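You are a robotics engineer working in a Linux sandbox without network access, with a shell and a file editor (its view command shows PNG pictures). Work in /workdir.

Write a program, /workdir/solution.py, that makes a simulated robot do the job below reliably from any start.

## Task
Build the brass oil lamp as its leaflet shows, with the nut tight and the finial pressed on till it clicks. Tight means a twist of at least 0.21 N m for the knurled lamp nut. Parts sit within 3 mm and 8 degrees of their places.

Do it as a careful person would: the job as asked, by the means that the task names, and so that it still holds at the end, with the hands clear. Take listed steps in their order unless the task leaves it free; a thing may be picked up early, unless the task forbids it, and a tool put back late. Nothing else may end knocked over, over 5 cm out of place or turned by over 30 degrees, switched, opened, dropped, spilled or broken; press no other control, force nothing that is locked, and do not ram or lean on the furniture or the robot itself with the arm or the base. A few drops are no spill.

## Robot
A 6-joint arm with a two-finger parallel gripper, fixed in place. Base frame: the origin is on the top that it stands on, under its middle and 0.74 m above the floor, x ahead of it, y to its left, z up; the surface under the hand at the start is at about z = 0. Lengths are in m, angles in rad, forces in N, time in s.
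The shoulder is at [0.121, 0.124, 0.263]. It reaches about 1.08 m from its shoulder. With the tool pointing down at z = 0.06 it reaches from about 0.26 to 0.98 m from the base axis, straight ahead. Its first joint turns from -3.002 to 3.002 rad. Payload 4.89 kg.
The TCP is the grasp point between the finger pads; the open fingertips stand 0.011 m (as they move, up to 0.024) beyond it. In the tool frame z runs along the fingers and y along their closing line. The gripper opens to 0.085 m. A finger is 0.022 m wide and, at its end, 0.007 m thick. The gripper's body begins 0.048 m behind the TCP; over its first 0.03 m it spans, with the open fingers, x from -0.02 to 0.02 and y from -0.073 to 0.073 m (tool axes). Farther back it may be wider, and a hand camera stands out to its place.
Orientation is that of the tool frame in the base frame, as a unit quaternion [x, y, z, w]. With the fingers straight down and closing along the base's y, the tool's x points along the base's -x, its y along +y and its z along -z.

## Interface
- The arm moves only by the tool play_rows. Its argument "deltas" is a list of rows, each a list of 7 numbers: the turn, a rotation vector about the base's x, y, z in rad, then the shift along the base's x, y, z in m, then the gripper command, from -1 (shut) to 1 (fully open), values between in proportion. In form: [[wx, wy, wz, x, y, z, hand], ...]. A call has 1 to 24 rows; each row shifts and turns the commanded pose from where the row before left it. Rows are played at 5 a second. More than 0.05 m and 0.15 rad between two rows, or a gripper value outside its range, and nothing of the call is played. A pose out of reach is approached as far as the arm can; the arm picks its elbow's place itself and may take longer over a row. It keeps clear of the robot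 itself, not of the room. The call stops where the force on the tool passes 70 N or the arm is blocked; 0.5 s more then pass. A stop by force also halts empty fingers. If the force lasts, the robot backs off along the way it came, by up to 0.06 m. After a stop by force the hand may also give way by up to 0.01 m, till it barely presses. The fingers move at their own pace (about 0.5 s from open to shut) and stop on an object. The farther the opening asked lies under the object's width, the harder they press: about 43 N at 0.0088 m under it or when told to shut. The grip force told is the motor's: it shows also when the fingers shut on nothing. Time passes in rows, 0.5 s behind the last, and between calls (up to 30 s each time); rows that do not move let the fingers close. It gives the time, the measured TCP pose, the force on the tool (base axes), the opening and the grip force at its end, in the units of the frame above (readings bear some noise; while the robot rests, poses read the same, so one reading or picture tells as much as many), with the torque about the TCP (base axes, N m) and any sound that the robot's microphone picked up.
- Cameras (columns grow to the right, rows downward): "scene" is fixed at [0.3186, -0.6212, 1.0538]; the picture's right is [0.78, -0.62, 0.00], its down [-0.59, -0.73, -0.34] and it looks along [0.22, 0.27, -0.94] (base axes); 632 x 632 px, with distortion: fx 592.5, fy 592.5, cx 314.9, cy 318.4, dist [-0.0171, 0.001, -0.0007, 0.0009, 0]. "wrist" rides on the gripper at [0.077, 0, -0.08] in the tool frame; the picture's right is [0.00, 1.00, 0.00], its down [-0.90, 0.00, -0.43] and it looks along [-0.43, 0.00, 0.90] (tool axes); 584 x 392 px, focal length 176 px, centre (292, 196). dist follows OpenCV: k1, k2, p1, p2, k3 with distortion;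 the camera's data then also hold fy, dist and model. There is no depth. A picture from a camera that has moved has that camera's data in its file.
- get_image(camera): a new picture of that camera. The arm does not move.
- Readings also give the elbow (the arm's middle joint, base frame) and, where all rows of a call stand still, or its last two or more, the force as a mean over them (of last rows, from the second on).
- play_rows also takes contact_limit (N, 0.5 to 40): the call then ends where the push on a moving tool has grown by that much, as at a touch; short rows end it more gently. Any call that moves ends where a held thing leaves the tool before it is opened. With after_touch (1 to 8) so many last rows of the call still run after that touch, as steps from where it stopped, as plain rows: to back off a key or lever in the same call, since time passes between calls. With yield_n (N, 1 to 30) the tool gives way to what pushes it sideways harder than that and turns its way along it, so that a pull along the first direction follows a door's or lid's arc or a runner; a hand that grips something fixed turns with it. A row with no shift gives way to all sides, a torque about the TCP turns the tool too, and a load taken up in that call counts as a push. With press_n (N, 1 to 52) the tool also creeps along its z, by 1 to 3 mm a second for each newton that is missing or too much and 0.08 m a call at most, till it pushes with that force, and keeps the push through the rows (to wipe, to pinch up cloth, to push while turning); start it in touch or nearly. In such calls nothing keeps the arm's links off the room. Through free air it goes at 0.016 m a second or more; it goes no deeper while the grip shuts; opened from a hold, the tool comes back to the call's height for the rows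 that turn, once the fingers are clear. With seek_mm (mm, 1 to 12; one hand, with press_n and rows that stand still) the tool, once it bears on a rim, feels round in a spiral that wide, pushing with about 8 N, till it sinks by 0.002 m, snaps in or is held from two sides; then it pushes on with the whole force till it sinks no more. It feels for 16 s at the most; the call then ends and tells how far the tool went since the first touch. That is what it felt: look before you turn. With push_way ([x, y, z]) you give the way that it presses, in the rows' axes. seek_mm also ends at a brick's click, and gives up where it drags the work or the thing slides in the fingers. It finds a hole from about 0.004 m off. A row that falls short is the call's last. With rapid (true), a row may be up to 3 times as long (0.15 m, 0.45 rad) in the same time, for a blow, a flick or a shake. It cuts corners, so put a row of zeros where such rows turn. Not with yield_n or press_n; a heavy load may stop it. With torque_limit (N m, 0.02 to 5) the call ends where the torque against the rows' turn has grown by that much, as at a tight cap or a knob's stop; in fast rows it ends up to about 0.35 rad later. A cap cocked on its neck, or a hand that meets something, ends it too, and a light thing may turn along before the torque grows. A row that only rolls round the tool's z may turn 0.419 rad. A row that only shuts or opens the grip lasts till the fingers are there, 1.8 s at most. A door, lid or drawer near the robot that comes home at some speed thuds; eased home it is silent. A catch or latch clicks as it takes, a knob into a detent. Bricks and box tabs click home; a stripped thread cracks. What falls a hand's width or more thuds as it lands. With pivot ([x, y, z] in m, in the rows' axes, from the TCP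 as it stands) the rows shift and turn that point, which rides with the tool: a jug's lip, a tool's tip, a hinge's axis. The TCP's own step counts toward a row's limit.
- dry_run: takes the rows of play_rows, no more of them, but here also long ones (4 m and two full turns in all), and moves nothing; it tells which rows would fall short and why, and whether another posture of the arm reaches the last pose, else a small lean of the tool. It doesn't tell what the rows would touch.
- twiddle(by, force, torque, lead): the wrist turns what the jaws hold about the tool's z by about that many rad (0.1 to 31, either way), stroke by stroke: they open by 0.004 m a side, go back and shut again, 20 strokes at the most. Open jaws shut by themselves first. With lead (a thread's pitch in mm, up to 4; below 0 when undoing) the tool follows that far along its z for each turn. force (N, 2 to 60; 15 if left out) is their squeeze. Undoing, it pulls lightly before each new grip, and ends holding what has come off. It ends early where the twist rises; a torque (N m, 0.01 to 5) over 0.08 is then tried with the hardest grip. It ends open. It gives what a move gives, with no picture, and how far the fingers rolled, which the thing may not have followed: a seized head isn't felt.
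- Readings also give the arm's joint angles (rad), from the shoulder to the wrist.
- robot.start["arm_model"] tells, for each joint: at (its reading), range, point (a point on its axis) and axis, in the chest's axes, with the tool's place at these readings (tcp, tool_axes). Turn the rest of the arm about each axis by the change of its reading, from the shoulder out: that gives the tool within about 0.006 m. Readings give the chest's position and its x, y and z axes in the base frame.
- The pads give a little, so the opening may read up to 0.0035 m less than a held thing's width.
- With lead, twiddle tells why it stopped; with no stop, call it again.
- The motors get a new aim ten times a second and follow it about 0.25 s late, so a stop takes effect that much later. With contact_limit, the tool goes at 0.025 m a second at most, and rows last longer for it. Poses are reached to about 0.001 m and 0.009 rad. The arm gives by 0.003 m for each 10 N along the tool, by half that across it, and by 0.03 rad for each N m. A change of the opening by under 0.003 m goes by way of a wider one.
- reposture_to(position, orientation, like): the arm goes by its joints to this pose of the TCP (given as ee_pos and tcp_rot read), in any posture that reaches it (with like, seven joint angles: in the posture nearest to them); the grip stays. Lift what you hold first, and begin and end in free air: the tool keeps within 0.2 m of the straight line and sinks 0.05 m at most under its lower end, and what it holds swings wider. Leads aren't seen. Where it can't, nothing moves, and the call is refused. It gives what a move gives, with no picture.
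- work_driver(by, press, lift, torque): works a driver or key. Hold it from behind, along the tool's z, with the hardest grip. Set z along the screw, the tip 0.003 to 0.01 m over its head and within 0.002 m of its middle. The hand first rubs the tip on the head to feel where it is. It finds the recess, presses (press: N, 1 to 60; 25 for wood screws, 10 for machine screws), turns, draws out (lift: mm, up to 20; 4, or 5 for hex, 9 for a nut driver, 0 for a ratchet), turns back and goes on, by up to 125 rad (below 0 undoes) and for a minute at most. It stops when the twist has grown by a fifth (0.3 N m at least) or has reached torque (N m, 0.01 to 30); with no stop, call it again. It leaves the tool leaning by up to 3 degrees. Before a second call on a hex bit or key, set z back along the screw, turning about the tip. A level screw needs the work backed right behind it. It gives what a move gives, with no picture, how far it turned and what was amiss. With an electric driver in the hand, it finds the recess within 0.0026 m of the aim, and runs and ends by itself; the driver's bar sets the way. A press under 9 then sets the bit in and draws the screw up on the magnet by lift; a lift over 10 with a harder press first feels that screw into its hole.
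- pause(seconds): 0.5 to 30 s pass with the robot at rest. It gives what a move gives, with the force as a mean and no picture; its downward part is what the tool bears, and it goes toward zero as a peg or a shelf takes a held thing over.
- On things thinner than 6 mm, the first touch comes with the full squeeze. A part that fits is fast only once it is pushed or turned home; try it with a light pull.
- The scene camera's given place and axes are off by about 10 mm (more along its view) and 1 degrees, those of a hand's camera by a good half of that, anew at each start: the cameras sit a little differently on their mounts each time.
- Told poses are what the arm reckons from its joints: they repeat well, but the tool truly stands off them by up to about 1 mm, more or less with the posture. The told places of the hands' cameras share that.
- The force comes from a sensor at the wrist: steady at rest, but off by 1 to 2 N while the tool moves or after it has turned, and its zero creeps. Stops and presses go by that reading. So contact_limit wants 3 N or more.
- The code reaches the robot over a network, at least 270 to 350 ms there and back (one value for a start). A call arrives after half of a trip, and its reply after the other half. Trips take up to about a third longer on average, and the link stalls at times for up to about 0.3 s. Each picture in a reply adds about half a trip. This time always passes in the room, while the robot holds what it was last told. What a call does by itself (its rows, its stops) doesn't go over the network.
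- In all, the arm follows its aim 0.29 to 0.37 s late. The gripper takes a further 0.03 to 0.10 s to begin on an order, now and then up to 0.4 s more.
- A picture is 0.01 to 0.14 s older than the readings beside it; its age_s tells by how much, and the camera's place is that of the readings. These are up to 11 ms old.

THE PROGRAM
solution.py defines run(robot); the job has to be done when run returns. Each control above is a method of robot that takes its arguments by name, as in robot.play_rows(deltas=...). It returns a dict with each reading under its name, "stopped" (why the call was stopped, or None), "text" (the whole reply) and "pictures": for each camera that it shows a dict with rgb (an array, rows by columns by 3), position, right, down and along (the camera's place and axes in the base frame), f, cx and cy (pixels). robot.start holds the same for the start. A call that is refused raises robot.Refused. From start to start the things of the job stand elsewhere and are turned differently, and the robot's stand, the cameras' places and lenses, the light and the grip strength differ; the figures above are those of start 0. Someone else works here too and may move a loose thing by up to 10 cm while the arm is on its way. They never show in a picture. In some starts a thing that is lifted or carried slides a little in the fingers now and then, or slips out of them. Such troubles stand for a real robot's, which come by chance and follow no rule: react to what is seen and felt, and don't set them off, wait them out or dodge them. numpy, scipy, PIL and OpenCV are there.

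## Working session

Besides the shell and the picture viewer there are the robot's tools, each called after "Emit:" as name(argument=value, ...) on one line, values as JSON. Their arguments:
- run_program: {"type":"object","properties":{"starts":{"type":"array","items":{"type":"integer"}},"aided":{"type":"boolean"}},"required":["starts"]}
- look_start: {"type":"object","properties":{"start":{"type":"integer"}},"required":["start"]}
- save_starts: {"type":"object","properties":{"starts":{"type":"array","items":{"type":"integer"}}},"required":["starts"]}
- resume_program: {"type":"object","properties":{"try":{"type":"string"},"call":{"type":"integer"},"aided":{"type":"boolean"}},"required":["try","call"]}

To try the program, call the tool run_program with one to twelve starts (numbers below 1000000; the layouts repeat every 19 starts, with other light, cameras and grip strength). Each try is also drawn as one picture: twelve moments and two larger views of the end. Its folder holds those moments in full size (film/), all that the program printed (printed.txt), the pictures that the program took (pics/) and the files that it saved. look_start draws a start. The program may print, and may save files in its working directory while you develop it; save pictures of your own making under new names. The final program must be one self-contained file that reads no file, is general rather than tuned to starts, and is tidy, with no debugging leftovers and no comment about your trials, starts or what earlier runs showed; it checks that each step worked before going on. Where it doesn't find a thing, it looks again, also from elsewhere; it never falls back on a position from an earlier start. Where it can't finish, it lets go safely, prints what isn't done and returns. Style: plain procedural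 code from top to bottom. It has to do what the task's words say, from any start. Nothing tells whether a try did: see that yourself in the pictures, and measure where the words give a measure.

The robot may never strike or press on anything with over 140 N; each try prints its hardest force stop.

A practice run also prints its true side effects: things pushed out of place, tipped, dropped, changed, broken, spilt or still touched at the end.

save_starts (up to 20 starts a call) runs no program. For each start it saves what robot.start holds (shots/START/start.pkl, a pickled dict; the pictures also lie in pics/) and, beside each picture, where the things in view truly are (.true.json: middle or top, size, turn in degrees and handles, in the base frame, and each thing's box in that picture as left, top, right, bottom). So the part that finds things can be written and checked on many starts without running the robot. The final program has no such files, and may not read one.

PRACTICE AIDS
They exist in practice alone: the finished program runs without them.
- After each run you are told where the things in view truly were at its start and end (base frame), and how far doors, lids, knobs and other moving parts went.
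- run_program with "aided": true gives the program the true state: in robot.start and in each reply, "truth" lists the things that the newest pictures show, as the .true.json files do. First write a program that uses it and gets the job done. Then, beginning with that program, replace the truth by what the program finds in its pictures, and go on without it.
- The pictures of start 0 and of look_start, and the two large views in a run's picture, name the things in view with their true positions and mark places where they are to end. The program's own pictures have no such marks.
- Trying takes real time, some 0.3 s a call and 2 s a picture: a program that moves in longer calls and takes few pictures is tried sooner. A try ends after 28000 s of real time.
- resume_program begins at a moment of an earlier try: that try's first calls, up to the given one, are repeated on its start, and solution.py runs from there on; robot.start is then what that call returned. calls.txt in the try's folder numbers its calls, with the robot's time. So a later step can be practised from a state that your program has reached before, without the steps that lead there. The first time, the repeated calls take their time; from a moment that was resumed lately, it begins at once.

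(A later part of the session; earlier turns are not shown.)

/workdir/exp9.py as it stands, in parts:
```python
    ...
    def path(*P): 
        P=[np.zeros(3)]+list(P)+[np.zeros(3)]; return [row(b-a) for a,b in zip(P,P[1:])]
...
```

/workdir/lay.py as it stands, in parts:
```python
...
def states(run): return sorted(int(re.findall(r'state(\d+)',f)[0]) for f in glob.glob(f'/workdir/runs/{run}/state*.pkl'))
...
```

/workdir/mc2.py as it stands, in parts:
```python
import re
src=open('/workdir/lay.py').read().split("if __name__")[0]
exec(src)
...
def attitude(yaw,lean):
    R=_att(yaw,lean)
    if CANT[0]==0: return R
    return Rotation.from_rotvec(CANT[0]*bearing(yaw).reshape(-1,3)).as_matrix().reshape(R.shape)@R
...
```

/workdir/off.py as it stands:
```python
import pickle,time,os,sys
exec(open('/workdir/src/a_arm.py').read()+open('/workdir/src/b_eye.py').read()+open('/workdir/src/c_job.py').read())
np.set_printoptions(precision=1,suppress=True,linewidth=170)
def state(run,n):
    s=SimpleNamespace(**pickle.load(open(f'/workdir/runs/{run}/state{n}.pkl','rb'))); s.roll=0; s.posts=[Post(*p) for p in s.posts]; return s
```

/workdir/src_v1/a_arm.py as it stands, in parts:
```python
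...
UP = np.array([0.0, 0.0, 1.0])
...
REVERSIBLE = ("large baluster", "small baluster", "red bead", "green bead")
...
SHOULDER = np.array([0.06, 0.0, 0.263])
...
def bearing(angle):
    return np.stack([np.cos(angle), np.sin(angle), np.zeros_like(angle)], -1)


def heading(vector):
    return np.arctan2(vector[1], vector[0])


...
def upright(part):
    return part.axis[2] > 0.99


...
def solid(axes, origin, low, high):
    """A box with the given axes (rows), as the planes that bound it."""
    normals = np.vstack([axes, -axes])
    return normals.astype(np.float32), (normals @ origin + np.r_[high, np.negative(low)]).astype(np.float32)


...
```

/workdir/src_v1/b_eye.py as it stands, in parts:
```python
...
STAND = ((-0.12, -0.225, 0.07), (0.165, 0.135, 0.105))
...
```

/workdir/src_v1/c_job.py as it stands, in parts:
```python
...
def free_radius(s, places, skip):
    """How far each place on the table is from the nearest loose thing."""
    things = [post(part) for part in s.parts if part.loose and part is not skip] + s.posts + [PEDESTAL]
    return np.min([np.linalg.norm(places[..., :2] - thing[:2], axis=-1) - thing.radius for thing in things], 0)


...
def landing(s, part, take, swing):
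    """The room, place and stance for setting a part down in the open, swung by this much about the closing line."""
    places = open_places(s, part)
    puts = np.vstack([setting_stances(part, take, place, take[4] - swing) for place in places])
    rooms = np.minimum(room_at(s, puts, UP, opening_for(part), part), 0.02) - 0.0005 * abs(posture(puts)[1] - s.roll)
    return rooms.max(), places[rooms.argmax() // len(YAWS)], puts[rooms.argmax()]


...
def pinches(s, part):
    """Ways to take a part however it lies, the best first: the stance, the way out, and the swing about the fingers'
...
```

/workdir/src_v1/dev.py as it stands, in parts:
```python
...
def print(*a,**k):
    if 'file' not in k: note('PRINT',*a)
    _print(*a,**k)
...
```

```bash
cd /workdir && cat src/b_eye.py
```

```text
# ---------------------------------------------------------------- pictures

LIKE_ENOUGH, UNMISTAKABLE, POSE_SEEN, ROD_SEEN, CUP_SEEN = 0.42, 0.6, 0.45, 0.38, 0.4
COMPASS = bearing(np.linspace(0, 2 * np.pi, 48, endpoint=False))


def ramp(values, low, high):
    return np.clip((values - low) / (high - low), 0, 1)


def project(view, points):
    local = (points - view.position) @ view.axes
    return view.centre + view.focal * local[..., :2] / np.maximum(local[..., 2:], 0.005)


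def displaced(view, place, height, offset):
    """The place, on the same level, at which a mark `height` above it shows `offset` pixels away."""
    ray = view.axes @ np.r_[(project(view, place + height * UP) + offset - view.centre) / view.focal, 1]
    return view.position + ray * (place[2] + height - view.position[2]) / ray[2] - height * UP


def sample(image, pixels):
    grid = pixels.reshape(-1, pixels.shape[-2], 2).astype(np.float32)
    values = [cv2.remap(image, grid[first:first + 30000], None, cv2.INTER_LINEAR)
              for first in range(0, len(grid), 30000)]
    return np.concatenate(values).reshape(pixels.shape[:-1] + image.shape[2:])


def correct(view, mount):
    """Put the camera where it truly sits: `mount` is its shift and turn from the told place, in its own axes."""
    view.position = view.told_position + view.told_axes @ mount[:3]
    view.axes = view.told_axes @ Rotation.from_rotvec(mount[3:]).as_matrix()


def hide(view, bodies):
    """Mark as unseen the pixels that the hand or one of these convex bodies covers."""
    view.seen = np.ones(view.rgb.shape[:2], np.float32)
    for points in view.hand + bodies:
        ahead = points[(points - view.position) @ view.axes[:, 2] > 0.02]
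        if len(ahead) > 2:
            cv2.fillConvexPoly(view.seen, cv2.convexHull(project(view, ahead).round().astype(np.int32)), 0)
    return view


def make_view(s, picture):
    position, tool = tool_pose(s)
    y, z = s.reply["grip_width"] / 2, fingertip(s.reply["grip_width"])
    spare = 0.0 if s.calibrated else 0.008
    pad, knuckle = ((-0.012, y, -0.048), (0.012, y + 0.009, z)), ((-0.02, y, -0.06), (0.02, y + 0.032, z - 0.036))
    finger = [block(np.subtract(low, spare), np.add(high, spare), 1) for low, high in (pad, knuckle)]
    hand = finger + [piece * [1, -1, 1] for piece in finger] + [block((-0.02, -0.073, -0.07), (0.02, 0.073, -0.04), 1)]
    axes = Rotation.from_matrix(np.stack([picture["right"], picture["down"], picture["along"]], 1)).as_matrix()
    rgb = cv2.GaussianBlur(picture["rgb"].astype(np.float32), (0, 0), 0.5)
    view = SimpleNamespace(rgb=rgb, logs=np.log(rgb + 8), told_position=np.array(picture["position"]), told_axes=axes,
                           focal=picture["f"], centre=np.array([picture["cx"], picture["cy"]]) - 0.5,
                           hand=[position + piece @ tool.T for piece in hand], masks={})
    correct(view, s.mount)
    return hide(view, [])


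def take_view(s):
    return make_view(s, s.robot.get_image(camera="wrist")["pictures"]["wrist"])


def mask(s, view, tint):
    """How surely each pixel has this tint. Hues are reckoned from the table's wood; glare counts as brass."""
    if tint not in view.masks:
        warm, yellow = (-np.diff(view.logs, axis=2) - s.wood).transpose(2, 0, 1)
        if tint == "brass":
            glare = ramp(view.rgb[..., 1], 215, 245)
            share = np.maximum(ramp(yellow - warm, 0.08, 0.36) * ramp(warm, -0.6, -0.4), glare)
        elif tint == "red":
            share = ramp(warm - yellow, 0.25, 0.65)
        elif tint == "green":
            share = ramp(yellow - warm, 0.3, 0.8) * ramp(-warm, 0.4, 0.7)
        else:
            share = ramp(-warm - yellow, 0.65, 1.1)
        view.masks[tint] = share.astype(np.float32)
    return view.masks[tint]


def slide(view, image, pixels, normals, weights, reach, cap):
    """Slide a closed curve over an image to where it answers best; return that shift and the answer.

    The answer is a weighted sum of the image just inside, on and just outside the curve."""
    seen = sample(view.seen, pixels[None])[0] > 0.99
    if seen.mean() < 0.4:
        return np.zeros(2), 0.0
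    probes = pixels[seen] + np.array([-1.2, 0, 1.2])[:, None, None] * normals[seen]
    best = np.zeros(2)
    for span, step in ((min(reach, 25), 0.8), (0.8, 0.2), (0.15, 0.05)):
        shifts = best + block((-span, -span, 0), (span, span, 0), step)[:, :2]
        samples = sample(image, shifts[:, None, None] + probes)
        answers = np.clip(np.einsum("j,ijk->ik", weights, samples), -cap, cap).mean(1)
        best = shifts[answers.argmax()]
    return best, float(answers.max()) / cap


def outward(pixels):
    """The normals of a closed curve."""
    tangents = np.roll(pixels, 1, 0) - np.roll(pixels, -1, 0)
    normals = unit(tangents[:, ::-1] * [1, -1] + 1e-9)
    return normals * np.sign((normals * (pixels - pixels.mean(0))).sum())


def pixels_per_metre(view, point):
    return view.focal / max((point - view.position) @ view.axes[:, 2], 0.005)


def match_outline(s, view, name, place, reach):
    """How many pixels from `place` the outline of such a part fits, and how well (0 to 1)."""
    shape = KINDS[name]
    pixels = project(view, place + np.vstack([radius * COMPASS + height * UP for radius, height in shape.outline]))
    normals = COMPASS[:, :2]
    pixels = pixels[(pixels @ normals.T).argmax(0)] + 0.4 * normals
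    return slide(view, mask(s, view, shape.tint), pixels, normals, [1, 0, -1], reach * pixels_per_metre(view, place), 1)


def match_mark(view, name, place, reach):
    """How many pixels from `place` the part's mark, its dark hole or a cup's bright rim, fits, and how well."""
    shape = KINDS[name]
    top = place + shape.height * UP
    radius, weights, cap = (HOLE_RADIUS, [-1, 0, 1], 1.5) if shape.hole else (RIM_RADIUS, [-0.5, 1, -0.5], 0.2)
    pixels = project(view, top + radius * COMPASS)
    light = view.logs.max(2) if shape.hole else np.ascontiguousarray(view.logs[..., 1])
    return slide(view, light, pixels, outward(pixels), weights, reach * pixels_per_metre(view, top), cap)


def edges(view):
    """The edges in a view as vectors at twice their angle, so that it doesn't matter which side is the brighter."""
    across, down = (cv2.Sobel(view.logs, cv2.CV_32F, *order, scale=1 / 8) for order in ((1, 0), (0, 1)))
    field = ((across + 1j * down) ** 2).sum(2)
    field = field / (abs(field) + 0.01) * cv2.erode(view.seen, np.ones((3, 3)))
    return np.dstack([field.real, field.imag]).astype(np.float32)


def unmoved(pattern, view, reach=14):
    """Whether a pattern of edges shows in this view where it did before."""
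    pattern = pattern[reach:-reach, reach:-reach]
    likeness = cv2.matchTemplate(edges(view), pattern, cv2.TM_CCORR) / (pattern ** 2).sum()
    return likeness[reach - 1:reach + 2, reach - 1:reach + 2].max() > max(0.92 * likeness.max(), 0.15)


def has_mark(name):
    return KINDS[name].hole or name == "cup"


def mark_height(name):
    return KINDS[name].height * (1 if has_mark(name) else 0.5)


def sight(s, view, name, place, reach):
    """Match such a part near `place`: its place in this view, how well its outline fits and how well its mark."""
    offset, outline = match_outline(s, view, name, place, reach)
    found = displaced(view, place, KINDS[name].height / 2, offset)
    offset, mark = match_mark(view, name, found, 0.003) if has_mark(name) else (None, 0.0)
    return displaced(view, found, KINDS[name].height, offset) if mark > MARK_SEEN else found, outline, mark


def adjust(s, parts, calibrate=False):
    """Fit the places of parts to their sightings, each a view and a pixel; the camera's mount too if asked."""
    index = np.array([number for number, part in enumerate(parts) for _ in part.sightings])
    views, pixels = zip(*(sighting for part in parts for sighting in part.sightings))
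    marks = np.array([mark_height(part.kind) for part in parts])[index, None] * UP
    rays = (np.array(pixels) - views[0].centre) / views[0].focal
    noise = np.array([0.15 if KINDS[part.kind].hole else 0.4 for part in parts])[index, None] / views[0].focal
    positions, axes = np.array([view.told_position for view in views]), np.array([view.told_axes for view in views])
    start = np.array([part.place for part in parts])

    def misfit(values):
        mount, places = s.mount + values[:6] * calibrate, start + values[6:].reshape(-1, 3)
        local = np.einsum("ni,nij->nj", places[index] + marks - positions, axes) - mount[:3]
        local = local @ Rotation.from_rotvec(mount[3:]).as_matrix()
        return np.r_[((local[:, :2] / local[:, 2:] - rays) / noise).ravel(), values[:6] / 0.02,
                     ((places - start) / [0.1, 0.1, 0.0006]).ravel()]

    values = least_squares(misfit, np.zeros(6 + start.size), loss="soft_l1", x_scale=0.001, max_nfev=60).x
    s.mount = s.mount + values[:6] * calibrate
    for part, change in zip(parts, values[6:].reshape(-1, 3)):
        part.place = part.place + change * [1, 1, 0]


# ---------------------------------------------------------------- the room

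MAT_SIZE = np.array([0.732, 0.294])
LEAFLET_WIDTH, LEAFLET_LENGTH, LEAFLET_LEAN = 0.424, 0.3, np.radians(30)
STAND = ((-0.12, -0.225, 0.07), (0.165, 0.135, 0.105))


def mosaic(views, images, points):
    """The images at these points, blended in favour of steep views, and whether any view sees each point."""
    total, weights = 0, 0
    for view, image in zip(views, images):
        pixels, steepness = project(view, points), unit(view.position - points)[..., 2]
        weight = (sample(view.seen, pixels) > 0.99) * (steepness > 0.45) * steepness ** 6
        total, weights = total + weight * sample(image, pixels), weights + weight
    return (total / np.maximum(weights, 1e-6)).astype(np.float32), weights > 0


def find_mat(s, views):
    """Fit the blue mat; keep its middle, its axes (x along it, away from the robot) and the hue of the wood."""
    cell = 0.008
    points = block((-1.3, -1.3, 0), (1.3, 1.3, 0), cell)
    points = points.reshape(int(np.sqrt(len(points))), -1, 3)
    plain = [(abs(view.logs @ np.float32([-1, 2, -1])) < 0.25).astype(np.float32) for view in views]
    seen, covered = mosaic(views, plain, points)
    blue = mosaic(views, [share * np.clip(view.logs[..., 2] - view.logs[..., 0], -0.6, 0.3)
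                          for view, share in zip(views, plain)], points)[0]
    near = points[len(points) // 2 - 55:len(points) // 2 + 56, len(points) // 2 - 55:len(points) // 2 + 56]
    near = near - near[55, 55]
    best = (0.0, None, None)
    for angle in np.radians(np.arange(0, 180, 1.5)):
        axes = np.array([bearing(angle), bearing(angle + np.pi / 2)])
        outside = (abs(near @ axes.T) - MAT_SIZE / 2).max(2)
        means, shares = [], []
        for band in ((outside < 0) & (outside > -0.05), (outside > 0) & (outside < 0.024)):
            kernel = (band / band.sum()).astype(np.float32)
            shares.append(cv2.filter2D(seen, -1, kernel, borderType=cv2.BORDER_CONSTANT))
            means.append(cv2.filter2D(blue, -1, kernel, borderType=cv2.BORDER_CONSTANT) / np.maximum(shares[-1], 1e-3))
        contrast = (means[0] - means[1]) * (np.minimum(*shares) > 0.4)
        if contrast.max() > best[0]:
            best = (contrast.max(), points.reshape(-1, 3)[contrast.argmax()], axes[0])
    contrast, middle, along = best
    if contrast < 0.2:
        return False
    along = along * np.sign(along @ (middle - SHOULDER))
    s.mat_middle, s.mat_axes = middle, np.array([along, np.cross(UP, along), UP])
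    outside = (abs((points - middle) @ s.mat_axes[:2].T) - MAT_SIZE / 2).max(2)
    border = points[(outside > 0.01) & (outside < 0.08) & covered][:, None]
    hues = ([view.logs[..., k] - view.logs[..., k + 1] for view in views] for k in (0, 1))
    s.wood = np.array([np.median(mosaic(views, images, border)[0]) for images in hues])
    return True


def find_leaflet(s, views):
    """Fit the leaflet that leans beside the mat; turn the mat's y axis toward it. Returns its foot and its axes."""
    edge = block((-LEAFLET_WIDTH / 2, 0, 0), (LEAFLET_WIDTH / 2, 0, 0), 0.04)
    flank = block((LEAFLET_WIDTH / 2, 0, 0.02), (LEAFLET_WIDTH / 2, 0, 0.14), 0.03)
    inner = np.vstack([edge + 0.007 * UP, flank - [0.006, 0, 0], flank * [-1, 1, 1] + [0.006, 0, 0]])
    outer = np.vstack([edge - 0.009 * UP, flank + [0.008, 0, 0], flank * [-1, 1, 1] - [0.008, 0, 0]])
    best = (-np.inf, None, None, None)
    for side in (1, -1):
        origins = s.mat_middle + block((-0.16, 0.13, 0), (0.16, 0.25, 0), 0.007) * [1, side, 1] @ s.mat_axes
        for turn in np.radians(np.arange(-9, 9.1, 1.5)):
            along, back, _ = Rotation.from_rotvec(turn * UP).apply(s.mat_axes * [[1], [side], [1]])
            up = np.sin(LEAFLET_LEAN) * back + np.cos(LEAFLET_LEAN) * UP
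            axes = np.array([along, np.cos(LEAFLET_LEAN) * back - np.sin(LEAFLET_LEAN) * UP, up])
            contrast = 0
            for view in views:
                paper, beside = (project(view, origins[:, None] + points @ axes) for points in (inner, outer))
                step = (sample(view.logs, paper) - sample(view.logs, beside)).min(2)
                seen = sample(view.seen, paper) * sample(view.seen, beside)
                contrast = contrast + (np.clip(step, -0.3, 0.7) * seen).sum(1)
            if contrast.max() > best[0]:
                best = (contrast.max(), origins[contrast.argmax()], axes, side)
    s.mat_axes[1] *= best[3]
    return best[1:3]


def furnish(s, views):
    """Set down what the arm must keep off: its stand's plate, the leaflet, the wall behind it, the other kit with
    its leaflet beyond the mat's near end, and whatever stands in front of the table."""
    origin, axes = find_leaflet(s, [hide(view, []) for view in views])
    half, depth = LEAFLET_WIDTH / 2 + 0.004, LEAFLET_LENGTH * np.sin(LEAFLET_LEAN) + 0.03
    leaning = solid(axes, origin, (-half, -0.012, -1), (half, 1, 1))
    level = np.array([axes[0], unit(axes[1] * [1, 1, 0]), UP])
    behind = solid(level, origin, (-half, -0.02, -1), (half, depth, LEAFLET_LENGTH * np.cos(LEAFLET_LEAN) + 0.012))
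    end, edge = MAT_SIZE / 2
    s.solids = [solid(np.eye(3), np.zeros(3), np.subtract(STAND[0], 0.012), np.add(STAND[1], 0.012)),
                (np.vstack([leaning[0][4], behind[0]]), np.r_[leaning[1][4], behind[1]]),
                solid(s.mat_axes, s.mat_middle, (-2, edge + 0.22, -1), (2, 2, 2)),
                solid(s.mat_axes, s.mat_middle, (0, -2, -1), (2, -edge - 0.345, 2)),
                solid(s.mat_axes, s.mat_middle, (-2, -edge - 0.03, -1), (-end - 0.1, 2, 0.06)),
                solid(s.mat_axes, s.mat_middle, (-2, edge + 0.02, -1), (-end - 0.05, 2, 0.28))]
    s.screens = [origin + block((-half - 0.008, 0, -0.008), (half + 0.008, 0, LEAFLET_LENGTH + 0.01), 0.02) @ axes,
                 block(*STAND, 0.03)]


# ---------------------------------------------------------------- finding the parts

def in_other_kit(s, place):
    """How surely this place is among the things of the other kit, which stands beyond the mat's near end."""
    along, across = s.mat_axes[:2] @ (place - s.mat_middle)
    return ramp(-MAT_SIZE[0] / 2 - along, 0.03, 0.06) * (abs(across) < MAT_SIZE[1] / 2 + 0.05)


def find_blobs(s, views):
    """Tinted things on the table, as (tint, place, radius)."""
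    cell = 0.002
    xs, ys = np.arange(-0.56, 0.72, cell), np.arange(-0.43, 0.36, cell)
    points = s.mat_middle + xs[None, :, None] * s.mat_axes[0] + ys[:, None, None] * s.mat_axes[1]
    blobs = []
    for tint in ("brass", "red", "green", "blue"):
        share = mosaic(views, [mask(s, view, tint) for view in views], points + 0.012 * UP)[0]
        filled = (cv2.GaussianBlur(share, (0, 0), 1) > 0.45).astype(np.uint8)
        filled = cv2.morphologyEx(filled, cv2.MORPH_CLOSE, cv2.getStructuringElement(cv2.MORPH_ELLIPSE, (7, 7)))
        outlines = cv2.findContours(filled, cv2.RETR_EXTERNAL, cv2.CHAIN_APPROX_NONE)[0]
        depth = cv2.distanceTransform(cv2.drawContours(filled, outlines, -1, 1, -1), cv2.DIST_L2, 5)
        depth = cv2.GaussianBlur(depth, (0, 0), 0.7)
        while depth.max() * cell > 0.006:
            row, column = np.unravel_index(depth.argmax(), depth.shape)
            blobs.append((tint, points[row, column], depth[row, column] * cell + 0.001))
            cv2.circle(depth, (int(column), int(row)), int(depth[row, column] * 1.15 + 6), 0, -1)
    return blobs


def shows(view, name, place):
    """Whether such a part would be in plain sight in this view."""
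    rim = project(view, place + 0.012 * UP + min(KINDS[name].radius, 0.025) * COMPASS)
    return unit(view.position - place)[2] > 0.5 and sample(view.seen, rim[None]).mean() > 0.75


def examine(s, views, name, place, reach):
    """Try such a part near `place`: how well it explains the views, its best place, and the views that show it well."""
    views = [view for view in views if shows(view, name, place)]
    views = sorted(views, key=lambda view: np.linalg.norm(view.position - place))[:7]
    if not views:
        return 0.0, place, []
    found, outlines, marks = map(np.array, zip(*(sight(s, view, name, place, reach) for view in views)))
    scales = np.array([pixels_per_metre(view, place) for view in views])
    scores = outlines + (0.6 * np.minimum(marks, 0.5) if has_mark(name) else 0.15)
    misses = np.linalg.norm(found[:, None] - found, axis=2) * scales
    agreement = np.exp(-0.5 * (misses / (1.5 if s.calibrated else 6)) ** 2) * scores * scales ** 2
    best = agreement[agreement.sum(1).argmax()]
    clear = (outlines > 0.25) & ((marks > MARK_SEEN) | (not has_mark(name))) & (best > 0.1 * scores * scales ** 2)
    sightings = [(view, project(view, point + mark_height(name) * UP))
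                 for view, point, good in zip(views, found, clear) if good]
    return best.sum() / (scales ** 2).sum(), np.average(found, 0, np.maximum(best, 1e-9)), sightings


def identify(s, views, blobs, names):
    """Share the blobs out among the named parts, taken as standing upright. Returns the parts that found one."""
    trials = {}
    for index, (tint, place, radius) in enumerate(blobs):
        for name in set(names):
            if KINDS[name].tint == tint and abs(radius - KINDS[name].radius) < 0.008 + 0.1 * radius:
                score, found, sightings = examine(s, views, name, place, 0.005 if s.calibrated else 0.012)
                score *= 1 - in_other_kit(s, place)
                trials[name, index] = SimpleNamespace(kind=name, place=found, axis=UP, loose=name != "foot",
                                                      sightings=sightings, blob=blobs[index], score=score)
    scores = np.array([[trials[name, index].score if (name, index) in trials else 0 for index in range(len(blobs))]
                       + [LIKE_ENOUGH] * len(names) for name in names])
    chosen = linear_sum_assignment(scores, maximize=True)[1]
    return [trials[pair] for pair in zip(names, chosen) if pair in trials]


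def resting_rings(name, axis):
    """The rings of such a part's outline as it rests at the origin with its axis this way."""
    shape = KINDS[name]
    across = unit(np.cross(axis, [0.36, 0.8, 0.48]))
    circle = COMPASS[:, :1] * across + COMPASS[:, 1:2] * np.cross(axis, across)
    rings = np.array([radius * circle + (height - shape.height / 2) * axis for radius, height in shape.outline])
    return rings - rings[..., 2].min() * UP


def pose_answers(s, view, name, axis, places):
    """For each place: how well a part with this axis fits there, by its outline and the rings on the end that shows."""
    shape, place = KINDS[name], places.mean(0)
    rings = place + resting_rings(name, axis)
    middle = rings.mean((0, 1))
    shifts = (project(view, places - place + middle) - project(view, middle))[:, None]

    def edge_answers(pixels, normals):
        doubled = np.c_[normals[:, 0] ** 2 - normals[:, 1] ** 2, 2 * normals[:, 0] * normals[:, 1]]
        return (sample(view.edges, shifts + pixels) * doubled).sum(2).mean(1)

    pixels, normals = project(view, rings.reshape(-1, 3)), COMPASS[:, :2]
    pixels = pixels[(pixels @ normals.T).argmax(0)] + 0.4 * normals
    inside, outside = (sample(mask(s, view, shape.tint), shifts + pixels + step * normals) for step in (-1.2, 1.2))
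    answers = ((inside - outside) * sample(view.seen, pixels[None])).mean(1) + 0.5 * edge_answers(pixels, normals)
    for ring, facing, holed in ((rings[0], -axis, name != "cup"), (rings[-1], axis, shape.hole)):
        centre = ring.mean(0)
        if unit(view.position - centre) @ facing > 0.3 and np.linalg.norm(ring[0] - centre) > HOLE_RADIUS:
            for circle in [ring] + holed * [centre + HOLE_RADIUS * unit(ring - centre)]:
                pixels = project(view, circle)
                answers += 0.4 * (edge_answers(pixels, outward(pixels)) - 0.2)
    return answers


def match_pose(s, views, name, place):
    """Such a part as it best fits these views near `place`: standing, upside down or on its side."""
    def fit(tilt, turn, places):
        axis = np.sin(tilt) * bearing(turn) + np.cos(tilt) * UP
        answers = np.mean([pose_answers(s, view, name, axis, places) for view in views], 0)
        return SimpleNamespace(kind=name, place=places[answers.argmax()], axis=axis, tilt=tilt, turn=turn, loose=True,
                               score=answers.max())

    for view in views:
        view.edges = edges(view)
    tilts = [] if name in PINS else np.radians([55, 72, 90] + [120] * (name not in REVERSIBLE))
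    poses = [(0.0, 0.0)] + [(np.pi, 0.0)] * (name not in REVERSIBLE)
    poses += [(tilt, turn) for tilt in tilts for turn in YAWS[::2]]
    rough = [fit(tilt, turn, place + block((-0.009, -0.009, 0), (0.009, 0.009, 0), 0.001)) for tilt, turn in poses]
    nearby = block((-0.0015, -0.0015, -0.0015), (0.0015, 0.0015, 0), 0.0005)
    fine = [fit(part.tilt + tilt, part.turn + turn, part.place + nearby)
            for part in sorted(rough, key=lambda part: -part.score)[:8]
            for tilt, turn, _ in block((-0.09, -0.09, 0), (0.09, 0.09, 0), 0.09) * (abs(part.axis[2]) < 0.99)]
    part = max(fine, key=lambda part: part.score)
    part.place = part.place * [1, 1, 0]
    return part


def top_part(s):
    return max((part for part in s.parts if not part.loose and part.kind != "cup"), key=lambda part: part.place[2])


def stack_height(s):
    """The height up to which the rod is filled."""
    return top_part(s).place[2] + KINDS[top_part(s).kind].height


def rod_answers(s, view, places):
    """For each place: how well the rod's steel end fits there, grey within and with an edge all round."""
    bare = min(ROD_TOP - stack_height(s), ROD_THREAD)
    rings = np.vstack([radius * COMPASS + (ROD_TOP - depth) * UP
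                       for radius, depth in ((0.003, 0), (ROD_RADIUS, 0.002), (ROD_RADIUS, bare))])
    hull = cv2.convexHull(project(view, places.mean(0) + rings).astype(np.float32))[:, 0]
    lengths = np.linalg.norm(hull - np.roll(hull, 1, 0), axis=1).cumsum()
    steps = np.linspace(0, lengths[-1], 60, endpoint=False)
    pixels = np.stack([np.interp(steps, lengths, column, period=lengths[-1]) for column in hull.T], 1)
    normals, tips = outward(pixels), project(view, np.vstack([places, places.mean(0)]) + (ROD_TOP - 0.4 * bare) * UP)
    shifted = (tips[:-1] - tips[-1])[:, None] + pixels
    core, inside, outside = (sample(view.rgb, shifted + step * normals) for step in (-2, -1, 1))
    contrast = np.sqrt(np.linalg.norm(inside - outside, axis=2) / (20 + (inside + outside).mean(2)))
    cool = np.log((core[..., 2] + 8) / (core[..., 0] + 8)) + s.wood.sum()
    return (contrast * ramp(cool, -0.05, 0.15) * ramp(-cool, -0.9, -0.6)).mean(1)


def match_rod(s, views, place, reach):
    """The place near `place` at which the rod fits these views best, and how well it does in each."""
    for span, step in ((reach, 0.0006), (0.003, 0.0004), (0.0004, 0.0001)):
        places = place + block((-span, -span, 0), (span, span, 0), step)
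        answers = np.array([rod_answers(s, view, places) for view in views])
        best = answers.sum(0).argmax()
        place = places[best]
    return place, answers[:, best]


def find_cups(views, tier):
    """The cups that stand upright on a tier's circle of pins, by their rims in two views at least."""
    radius, trials, cups = PINS[tier.kind][1], [], []
    for place in tier.place + PLATE * UP + radius * COMPASS:
        matches = [match_mark(view, "cup", place, 0.005) for view in views]
        found = [displaced(view, place, KINDS["cup"].height, offset)
                 for view, (offset, answer) in zip(views, matches) if answer > CUP_SEEN]
        if len(found) > 1 and np.ptp(found, axis=0).max() < 0.003:
            trials.append((sum(answer for _, answer in matches), np.mean(found, 0)))
    for _, place in sorted(trials, key=lambda trial: -trial[0]):
        on_circle = abs(np.linalg.norm((place - tier.place)[:2]) - radius) < 0.0035
        if on_circle and all(np.linalg.norm(place - cup.place) > 0.03 for cup in cups):
            cups.append(SimpleNamespace(kind="cup", place=place, axis=UP, loose=False))
    return cups


def pin_angle(views, name, place):
    """The bearing of a tier's first pin, and how clearly it stands out. Pins are the spots on their circle that
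    remain once the thin engraved lines are closed up."""
    count, radius = PINS[name]
    angles = np.radians(np.arange(0, 360, 0.25))
    circles = place + radius * bearing(angles) + np.linspace(PLATE + 0.002, PIN_TOP, 4)[:, None, None] * UP
    spots = 0
    for view in views:
        scale = pixels_per_metre(view, place) * 0.001
        smooth = cv2.morphologyEx(view.logs, cv2.MORPH_CLOSE, np.ones((3, 3), np.uint8))
        fine, coarse = (cv2.GaussianBlur(smooth, (0, 0), size * scale) for size in (0.7, 3))
        detail = cv2.GaussianBlur(np.minimum(np.linalg.norm(fine - coarse, axis=2), 0.4), (0, 0), 1.2 * scale)
        pixels = project(view, circles)
        values = sample(detail, pixels)
        spots = spots + ((values - np.median(values)) * sample(view.seen, pixels)).mean(0)
    spots = spots.reshape(count, -1).mean(0)
    turns = wrap((angles[:len(spots)] - angles[spots.argmax()]) * count) / count
    peak = np.maximum(spots - (spots.max() + np.median(spots)) / 2, 0) * (abs(turns) < 0.006 / radius)
    rival = spots[abs(turns) > 0.009 / radius].max()
    if not peak.any() or spots.max() <= 0:
        return 0.0, 0.0
    return angles[spots.argmax()] + np.average(turns, weights=peak), 1 - rival / spots.max()
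```

```bash
cd /workdir && cat lay.py | head -40; cat t12.py | head -50; ls runs/035_start72 runs/034_start45 | head -80
```

```text
exec(open('/workdir/off.py').read())
import glob,re
def states(run): return sorted(int(re.findall(r'state(\d+)',f)[0]) for f in glob.glob(f'/workdir/runs/{run}/state*.pkl'))
def layouts():
    L={}
    for d in sorted(glob.glob('/workdir/runs/0[12][0-9]_start*')):
        run=os.path.basename(d); k=int(run.split('start')[1])%19
        if run[:3] in('017','020','025','027') or run[:3]>'027':
            S=states(run)
            if len(S)>1 and S[0]<10:
                s=state(run,S[1]); s.run=run
                for p in s.parts:
                    if not hasattr(p,'axis'): p.axis=UP
                L[k]=s
    return L
if __name__=='__main__':
  L=layouts(); im=np.full((900,1500,3),255,np.uint8)
  def px(u): return (int(750+u[0]*1000),int(400-u[1]*1000))
  cv2.rectangle(im,px(-MAT_SIZE/2),px(MAT_SIZE/2),(200,200,200),1)
  for k in sorted(L):
    s=L[k]; f=lambda p:s.mat_axes[:2]@(p-s.mat_middle)
    R=sorted([np.linalg.norm((p.place-SHOULDER)[:2]) for p in s.parts if p.loose])[::-1]
    print(k,s.run,'j1',f(SHOULDER)*1000,'rod',f(s.rod)*1000,'rod r %.2f'%np.linalg.norm((s.rod-SHOULDER)[:2]),'far',np.array(R[:4])*1000,'hand',np.linalg.det(s.mat_axes).round())
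    cv2.circle(im,px(f(SHOULDER)),4,(0,0,0),-1); cv2.circle(im,px(f(s.rod)),6,(0,0,255),-1)
    for p in s.parts:
        if p.loose: cv2.circle(im,px(f(p.place)),int(3+3*(p.kind in PINS)),(255,0,0) if p.kind=='cup' else (0,150,0),-1)
  cv2.imwrite('v/a.png',im[50:800,50:1350])
exec(open('/workdir/t8.py').read().split("if __name__")[0])
def fix(s):
    s.solids[0]=solid(np.eye(3), np.zeros(3), np.subtract(STAND[0], 0.012), np.add(STAND[1], 0.012)); s.drags=0; return s
if __name__=='__main__':
  s=fix(state('025_start32',172)); part=min([p for p in s.parts if p.kind=='cup'],key=lambda p:np.linalg.norm(p.place[:2]-(.983,-.285)))
  print(part.place*1000); part.place=np.array([1.0315,-.205,0])
  print('mat frame',s.mat_axes[:2]@(part.place-s.mat_middle)*1000,'j1',s.mat_axes[:2]@(SHOULDER-s.mat_middle)*1000,'rod',s.mat_axes[:2]@(s.rod-s.mat_middle)*1000)
  N,O=s.solids[1]; print('leaflet planes',N.round(2),(N@part.place-O)*1000)
  for S,name in((s,'lamp'),(without_lamp(s),'no lamp')):
    print(name)
    for lean in np.radians([18,24,30,36,42,50,56,63,70,-20,-30,-40,-50,-57,-63,-70,-80]):
        st=holding_stances('cup',part.place,YAWS,lean); g=clearance(S,st,.045,part); k=g.argmax()
        if g[k]>-1: print('  lean %d yaw %d'%(np.degrees(lean),np.degrees(st[k,3])),'n reach',(g>-1).sum(),breakdown(S,st[k],.045,part))
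  print(len(pinches(s,part)),len(pinches(without_lamp(s),part)),way_aside(s,part))
runs/034_start45:
calls.txt
film
film.png
log.jsonl
notes.txt
pics
printed.txt
solution.py
state100.pkl
state137.pkl
state162.pkl
state190.pkl
state219.pkl
state247.pkl
state273.pkl
state3.pkl
state301.pkl
state330.pkl
state359.pkl
state397.pkl
state421.pkl
state446.pkl
state536.pkl
state709.pkl
state71.pkl
state739.pkl
state762.pkl
state788.pkl

runs/035_start72:
calls.txt
film
film.png
pics
printed.txt
solution.py
```

```bash
cd /workdir && grep -n "set out\|PRINT\|pose\|==" runs/034_start45/notes.txt | sed -n 1,80p | cut -c1-170; nproc
```

```text
1:3 == collar t 18.2 cpu 3
16:71 == large baluster t 198.0 cpu 29
25:100 == large tier t 256.8 cpu 31
39:137 == cup t 330.2 cpu 34
51:162 == cup t 383.5 cpu 39
63:190 == cup t 443.0 cpu 43
75:219 == cup t 504.9 cpu 48
88:247 == cup t 563.8 cpu 52
100:273 == cup t 619.6 cpu 55
112:301 == red bead t 676.0 cpu 58
121:330 == small baluster t 737.9 cpu 60
130:359 == small tier t 793.5 cpu 62
147:397 == cup t 867.7 cpu 65
159:421 == cup t 919.8 cpu 70
171:446 == cup t 971.6 cpu 74
176:456 PRINT Looking again: the cup has slipped out of the fingers.
182:471 PRINT Looking again: the cup is not where it was.
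183:502   pose cup [514.1, -281.45] [180.0, 0.0] 0.63
201:536 == cup t 1196.0 cpu 96
203:547 set out cup [234.19, -213.43] [277.5, 45.84] [120.3, -60.04]
204:547 PRINT Looking again: the cup could not be taken as it stood.
205:580   pose cup [239.82, -212.58] [72.0, 114.84] 0.94
206:580   pose nut [235.32, -206.08] [125.16, 279.84] 0.56
207:580   pose finial [237.32, -205.58] [84.84, 24.84] 0.57
215:596 set out cup [292.22, -268.5] [114.84, -25.78] [22.72, -25.7]
216:596 PRINT Looking again: the cup could not be taken as it stood.
217:626   pose cup [289.09, -269.05] [72.0, 24.84] 0.98
225:645 set out cup [292.22, -268.5] [24.84, 31.51] [-120.04, -40.58]
226:645 PRINT Looking again: the cup could not be taken as it stood.
227:675   pose cup [291.22, -268.0] [0.0, 0.0] 1.08
245:709 == green bead t 1688.5 cpu 148
254:739 == blue disc t 1745.0 cpu 150
264:762 == nut t 1787.4 cpu 153
273:788 == finial t 1994.2 cpu 154
283:809 PRINT The lamp is built.
2
```

```bash
cd /workdir && cat > mc3.py <<'E'
import sys,copy
exec(open('/workdir/lay.py').read().split("if __name__")[0])
def fix(s):
    s.solids=[solid(np.eye(3), np.zeros(3), np.subtract(STAND[0], 0.012), np.add(STAND[1], 0.012))]+s.solids[1:]; s.drags=0; return s
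def choose_old(s,part):
    for n,(take, way_out, swing) in enumerate(pinches(s, part)[:100]):
        room, place, put = landing(s, part, take, swing)
        if room > 0.002: return take,place,put,swing,n
def rest(name,axis):
    t=np.arccos(np.clip(axis[2],-1,1)); h=heading(axis)
    if name in REVERSIBLE and t>np.pi/2: t=np.pi-t; h+=np.pi
    t=0 if t<.5 else np.pi if t>2.6 else np.radians(72 if name=='cup' else 85)
    return np.sin(t)*bearing(np.array(h))+np.cos(t)*UP
def cases(seed=0,n=2):
    rng=np.random.default_rng(seed)
    for d in sorted(glob.glob('/workdir/runs/0[23][0-9]_start*')):
        run=os.path.basename(d)
        if run[:3] not in('025','027','034'): continue
        S=[k for k in states(run)]
        if len(S)<8: continue
        for _ in range(n):
            s=fix(state(run,S[rng.integers(3,min(len(S),16))])); s.random=np.random.default_rng(1)
            cups=[p for p in s.parts if p.loose and p.kind=='cup']
            if not cups: continue
            part=cups[rng.integers(len(cups))]
            for _ in range(200):
                w=rng.uniform(0,1); p=w*part.place+(1-w)*s.rod+np.r_[rng.normal(0,.06,2),0]; p[2]=0
                if free_radius(s,p[None],part)[0]>.03 and np.linalg.norm(p-s.rod)>.085 and min(np.max(N@(p+.005*UP)-O) for N,O in s.solids)>.025 and np.linalg.norm((p-SHOULDER)[:2])<1: break
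            part.place=p; t=np.radians(72) if rng.uniform()<.6 else np.pi
            part.axis=np.sin(t)*bearing(np.array(rng.uniform(0,6.28)))+np.cos(t)*UP
            yield run,s,part
def play_out(s,part,choose):
    hist=[]
    for k in range(8):
        if upright(part): return k,hist
        s.roll=s.random.uniform(-2,2); t0=time.process_time()
        r=choose(s,part)
        if r is None: return 99,hist
        take,place,put,swing,n=r
        hist.append('%d@%.2f:%d>%d#%d(%.0fs)'%(np.degrees(np.arccos(part.axis[2])),np.linalg.norm((part.place-SHOULDER)[:2]),np.degrees(take[4]),np.degrees(put[4]),n,time.process_time()-t0))
        part.axis=rest(part.kind,attitude(put[3],put[4])@attitude(take[3],take[4]).T@part.axis); part.place=place
    return 9,hist
if __name__=='__main__':
    out=[]
    for run,s,part in cases():
        k,h=play_out(s,part,choose_old); out.append(k); print(run,k,*h,flush=True)
    print(Counter(out))
E
timeout 560 python mc3.py
```

```text
025_start24 2 180@0.59:45>-60#0(5s) 72@0.36:14>-57#0(3s)
025_start24 1 72@0.85:22>-49#0(3s)
025_start26 2 72@0.42:0>0#0(4s) 72@0.67:-25>46#0(3s)
025_start26 1 72@0.80:22>-49#0(4s)
025_start27 9 72@0.74:8>8#0(4s) 72@0.41:-5>-5#0(2s) 72@0.41:-2>-2#0(2s) 72@0.41:2>2#0(3s) 72@0.41:5>5#0(3s) 72@0.41:2>2#0(3s) 72@0.41:-2>-2#0(3s) 72@0.41:-5>-5#0(3s)
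025_start27 3 180@0.76:11>11#0(4s) 180@0.41:45>-60#0(3s) 72@0.41:28>-43#0(3s)
025_start28 3 180@0.52:0>0#0(3s) 180@0.71:-60>45#0(4s) 72@0.71:-34>37#0(4s)
025_start28 1 72@0.65:14>-57#0(4s)
025_start29 1 72@0.72:-63>8#0(4s)
025_start29 2 180@0.67:45>-60#0(3s) 72@0.36:11>-60#0(3s)
025_start30 2 180@0.70:-60>45#0(2s) 72@0.27:-37>34#0(3s)
025_start30 2 180@0.45:-60>45#0(4s) 72@0.31:-34>37#0(4s)
025_start32 3 180@0.75:-14>-14#0(3s) 180@0.51:45>-60#0(4s) 72@0.51:-34>37#0(4s)
025_start32 1 72@0.74:-37>34#0(4s)
027_start31 1 72@0.77:-28>43#0(4s)
027_start31 1 72@0.79:-28>43#0(4s)
027_start33 2 180@0.68:-60>45#0(4s) 72@0.76:-28>43#0(3s)
027_start33 2 180@0.73:42>-63#0(4s) 72@0.36:14>-57#0(3s)
027_start34 3 180@0.79:0>0#0(3s) 180@0.39:45>-60#0(4s) 72@0.37:37>-34#0(3s)
027_start34 2 180@0.64:45>-60#0(5s) 72@0.37:-37>34#0(4s)
027_start36 1 72@0.51:31>-40#0(5s)
027_start36 2 180@0.54:45>-60#0(5s) 72@0.38:17>-54#0(3s)
027_start38 2 180@0.84:45>-60#0(4s) 72@0.40:-37>34#0(4s)
027_start38 2 180@0.50:45>-60#0(4s) 72@0.69:-40>31#0(3s)
034_start39 2 72@0.78:0>0#0(3s) 72@0.36:-34>37#0(4s)
034_start39 2 180@0.70:45>-60#0(4s) 72@0.36:14>-57#0(3s)
034_start40 1 72@0.56:-63>8#0(5s)
034_start40 1 72@0.58:-31>40#0(4s)
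034_start42 3 180@0.52:45>-60#0(4s) 72@0.37:42>42#0(2s) 72@0.77:-28>43#0(3s)
034_start42 1 72@0.67:20>-51#0(5s)
034_start45 1 72@0.72:-37>34#0(4s)
034_start45 2 72@0.35:0>0#0(4s) 72@0.67:-25>46#0(3s)
034_start47 9 180@0.85:42>-63#0(3s) 72@0.32:-28>-28#0(2s) 72@0.32:22>22#0(2s) 72@0.40:20>20#0(2s) 72@0.32:22>22#0(2s) 72@0.40:20>20#0(2s) 72@0.32:17>17#0(2s) 72@0.32:14>14#0(2s)
034_start47 9 180@0.48:-11>-11#0(3s) 180@0.32:14>14#0(2s) 180@0.32:-14>-14#0(2s) 180@0.32:14>14#0(2s) 180@0.32:14>14#0(2s) 180@0.32:-14>-14#0(2s) 180@0.32:-14>-14#0(2s) 180@0.32:-14>-14#0(2s)
034_start54 2 180@0.73:45>-60#0(4s) 72@0.41:28>-43#0(3s)
034_start54 2 180@0.69:45>-60#0(3s) 72@0.41:28>-43#0(3s)
034_start56 1 72@0.58:-34>37#0(5s)
034_start56 2 72@0.62:-40>-40#0(3s) 72@0.78:14>-57#0(3s)
034_start57 3 180@0.66:0>0#0(4s) 180@0.40:45>-60#0(4s) 72@0.82:-31>40#0(3s)
034_start57 2 180@0.67:45>-60#0(4s) 72@0.40:-34>37#0(5s)
Counter({2: 18, 1: 13, 3: 6, 9: 3})
```

```bash
cd /workdir && cat slips.py; python slips.py 2>&1 | cut -c1-200 | tail -50
```

```text
import json,sys,glob,numpy as np
for run in sys.argv[1:]:
  for d in [f[:-10] for f in sorted(glob.glob(f'/workdir/runs/{run}_start*/log.jsonl'))]:
    L=[json.loads(l) for l in open(d+'/log.jsonl')]
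    L=[l for l in L if 'ee_pos' in l['r']]; picks=0; p0=None
    for i,l in enumerate(L):
        r=l['r']
        if l['call']=='play_rows' and (':lift' in l['tag'] or (':pick' in l['tag'] and abs(l['kw']['deltas'][5]-.08)<1e-6)):
            picks+=1; p0=np.array(L[i-1]['r']['ee_pos']); t0=L[i-1]['r']['time']; w0=L[i-1]['r']['grip_width']; lost=False
        if p0 is not None and l['call']=='play_rows' and not lost and ('left the tool' in str(r.get('stopped')) or (r['grip_width']<w0-.006 and r['grip_width']<.015)):
            lost=True; p=np.array(r['ee_pos']); print(d[-11:],l['n'],l['tag'][:40],'dt',round(r['time']-t0,1),'dxy',round(np.linalg.norm((p-p0)[:2])*1000),'z',round(p[2]*1000),'dz',round((p-p0)[2]*1000),str(r.get('stopped'))[:20])
    print(d[-11:],'picks',picks)
```

```bash
cd /workdir && head -5 runs/035_start72/calls.txt | cut -c1-300; grep -c . runs/035_start72/calls.txt; grep -h -i "left the tool\|thud" runs/035_*/calls.txt | cut -c1-220 | head -30
```

```text
1 17.2 s play_rows
2 19.0 s play_rows
3 19.4 s get_image
4 23.4 s play_rows
5 24.6 s play_rows
1355
```

```bash
cd /workdir && python slips.py 017 020 025 027 034 2>&1 | cut -c1-200 | awk '{print}' | tail -90
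```

```text
/017_start1 74 large baluster:set_fingers<pick<bring<st dt 47.5 dxy 275 z 31 dz 5 None
/017_start1 picks 19
/017_start2 790 nut:pick<bring<screw_nut dt 2.2 dxy 0 z 107 dz 80 None
/017_start2 825 nut:pick<bring<screw_nut dt 2.2 dxy 1 z 107 dz 80 None
/017_start2 picks 25
/017_start3 87 large baluster:travel<bring<stack dt 5.5 dxy 185 z 263 dz 232 stopped in row 12: t
/017_start3 129 large baluster:travel<bring<stack dt 4.6 dxy 107 z 210 dz 180 stopped in row 8: th
/017_start3 picks 3
/017_start4 picks 0
/020_start1 picks 20
/020_start3 144 cup:travel<bring<set_cup dt 4.9 dxy 130 z 262 dz 219 stopped in row 10: t
/020_start3 400 small baluster:lift<pick<bring<stack dt 2.1 dxy 1 z 111 dz 80 None
/020_start3 picks 14
/020_start4 198 cup:travel<bring<set_cup dt 5.6 dxy 101 z 401 dz 358 stopped in row 12: t
/020_start4 336 red bead:lift<pick<bring<stack dt 2.2 dxy 0 z 108 dz 80 None
/020_start4 474 cup:back_off<recover dt 3.3 dxy 1 z 120 dz 80 stopped in row 1: th
/020_start4 580 cup:lift<pick<bring<set_cup dt 2.3 dxy 0 z 120 dz 80 None
/020_start4 picks 28
/020_start6 picks 6
025_start24 picks 20
025_start26 picks 20
025_start27 picks 20
025_start28 117 large tier:set_fingers<squeeze<pick<brin dt 46.2 dxy 498 z 32 dz 0 None
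025_start28 293 cup:lift<pick<bring<set_cup dt 2.2 dxy 1 z 121 dz 80 None
025_start28 626 small tier:lift<pick<bring<stack dt 2.2 dxy 1 z 112 dz 80 None
025_start28 912 finial:lift<pick<bring<press_finial dt 2.1 dxy 1 z 112 dz 80 None
025_start28 1210 finial:lift<pick<bring<press_finial dt 2.1 dxy 0 z 113 dz 80 None
025_start28 picks 41
025_start29 picks 20
025_start30 466 cup:set_fingers<squeeze<pick<bring dt 39.4 dxy 195 z 41 dz 1 None
025_start30 picks 21
025_start31 picks 0
025_start32 picks 20
027_start28 picks 3
027_start31 167 large tier:travel<bring<stack dt 3.3 dxy 1 z 112 dz 80 stopped in row 1: th
027_start31 332 cup:lift<pick<bring<set_cup dt 2.1 dxy 0 z 124 dz 81 None
027_start31 741 blue disc:lift<pick<bring<stack dt 2.9 dxy 0 z 106 dz 80 stopped in row 3: th
027_start31 picks 24
027_start33 233 cup:set_fingers<squeeze<pick<bring dt 60.0 dxy 178 z 42 dz -2 None
027_start33 picks 16
027_start34 picks 21
027_start35 picks 3
027_start36 picks 20
027_start37 picks 0
027_start38 picks 20
034_start39 picks 20
034_start40 picks 20
034_start42 138 large baluster:lift<pick<bring<stack dt 2.0 dxy 0 z 111 dz 80 None
034_start42 picks 23
034_start45 457 cup:back_off<recover dt 3.3 dxy 1 z 121 dz 80 stopped in row 1: th
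034_start45 picks 24
034_start47 98 large baluster:lift<pick<bring<stack dt 2.2 dxy 0 z 111 dz 80 None
034_start47 453 red bead:lift<pick<bring<stack dt 2.3 dxy 0 z 108 dz 80 None
034_start47 picks 25
034_start54 146 cup:set_fingers<drag_lamp<make_way<choos dt 80.0 dxy 400 z 119 dz 87 None
034_start54 picks 20
034_start56 568 nut:travel<put_down<back_off<recover dt 21.7 dxy 178 z 245 dz 217 stopped in row 5: th
034_start56 picks 22
034_start57 405 cup:lift<pick<bring<set_cup dt 2.2 dxy 0 z 120 dz 80 None
034_start57 674 blue disc:lift<pick<bring<stack dt 2.8 dxy 0 z 106 dz 80 stopped in row 3: th
034_start57 picks 24
```

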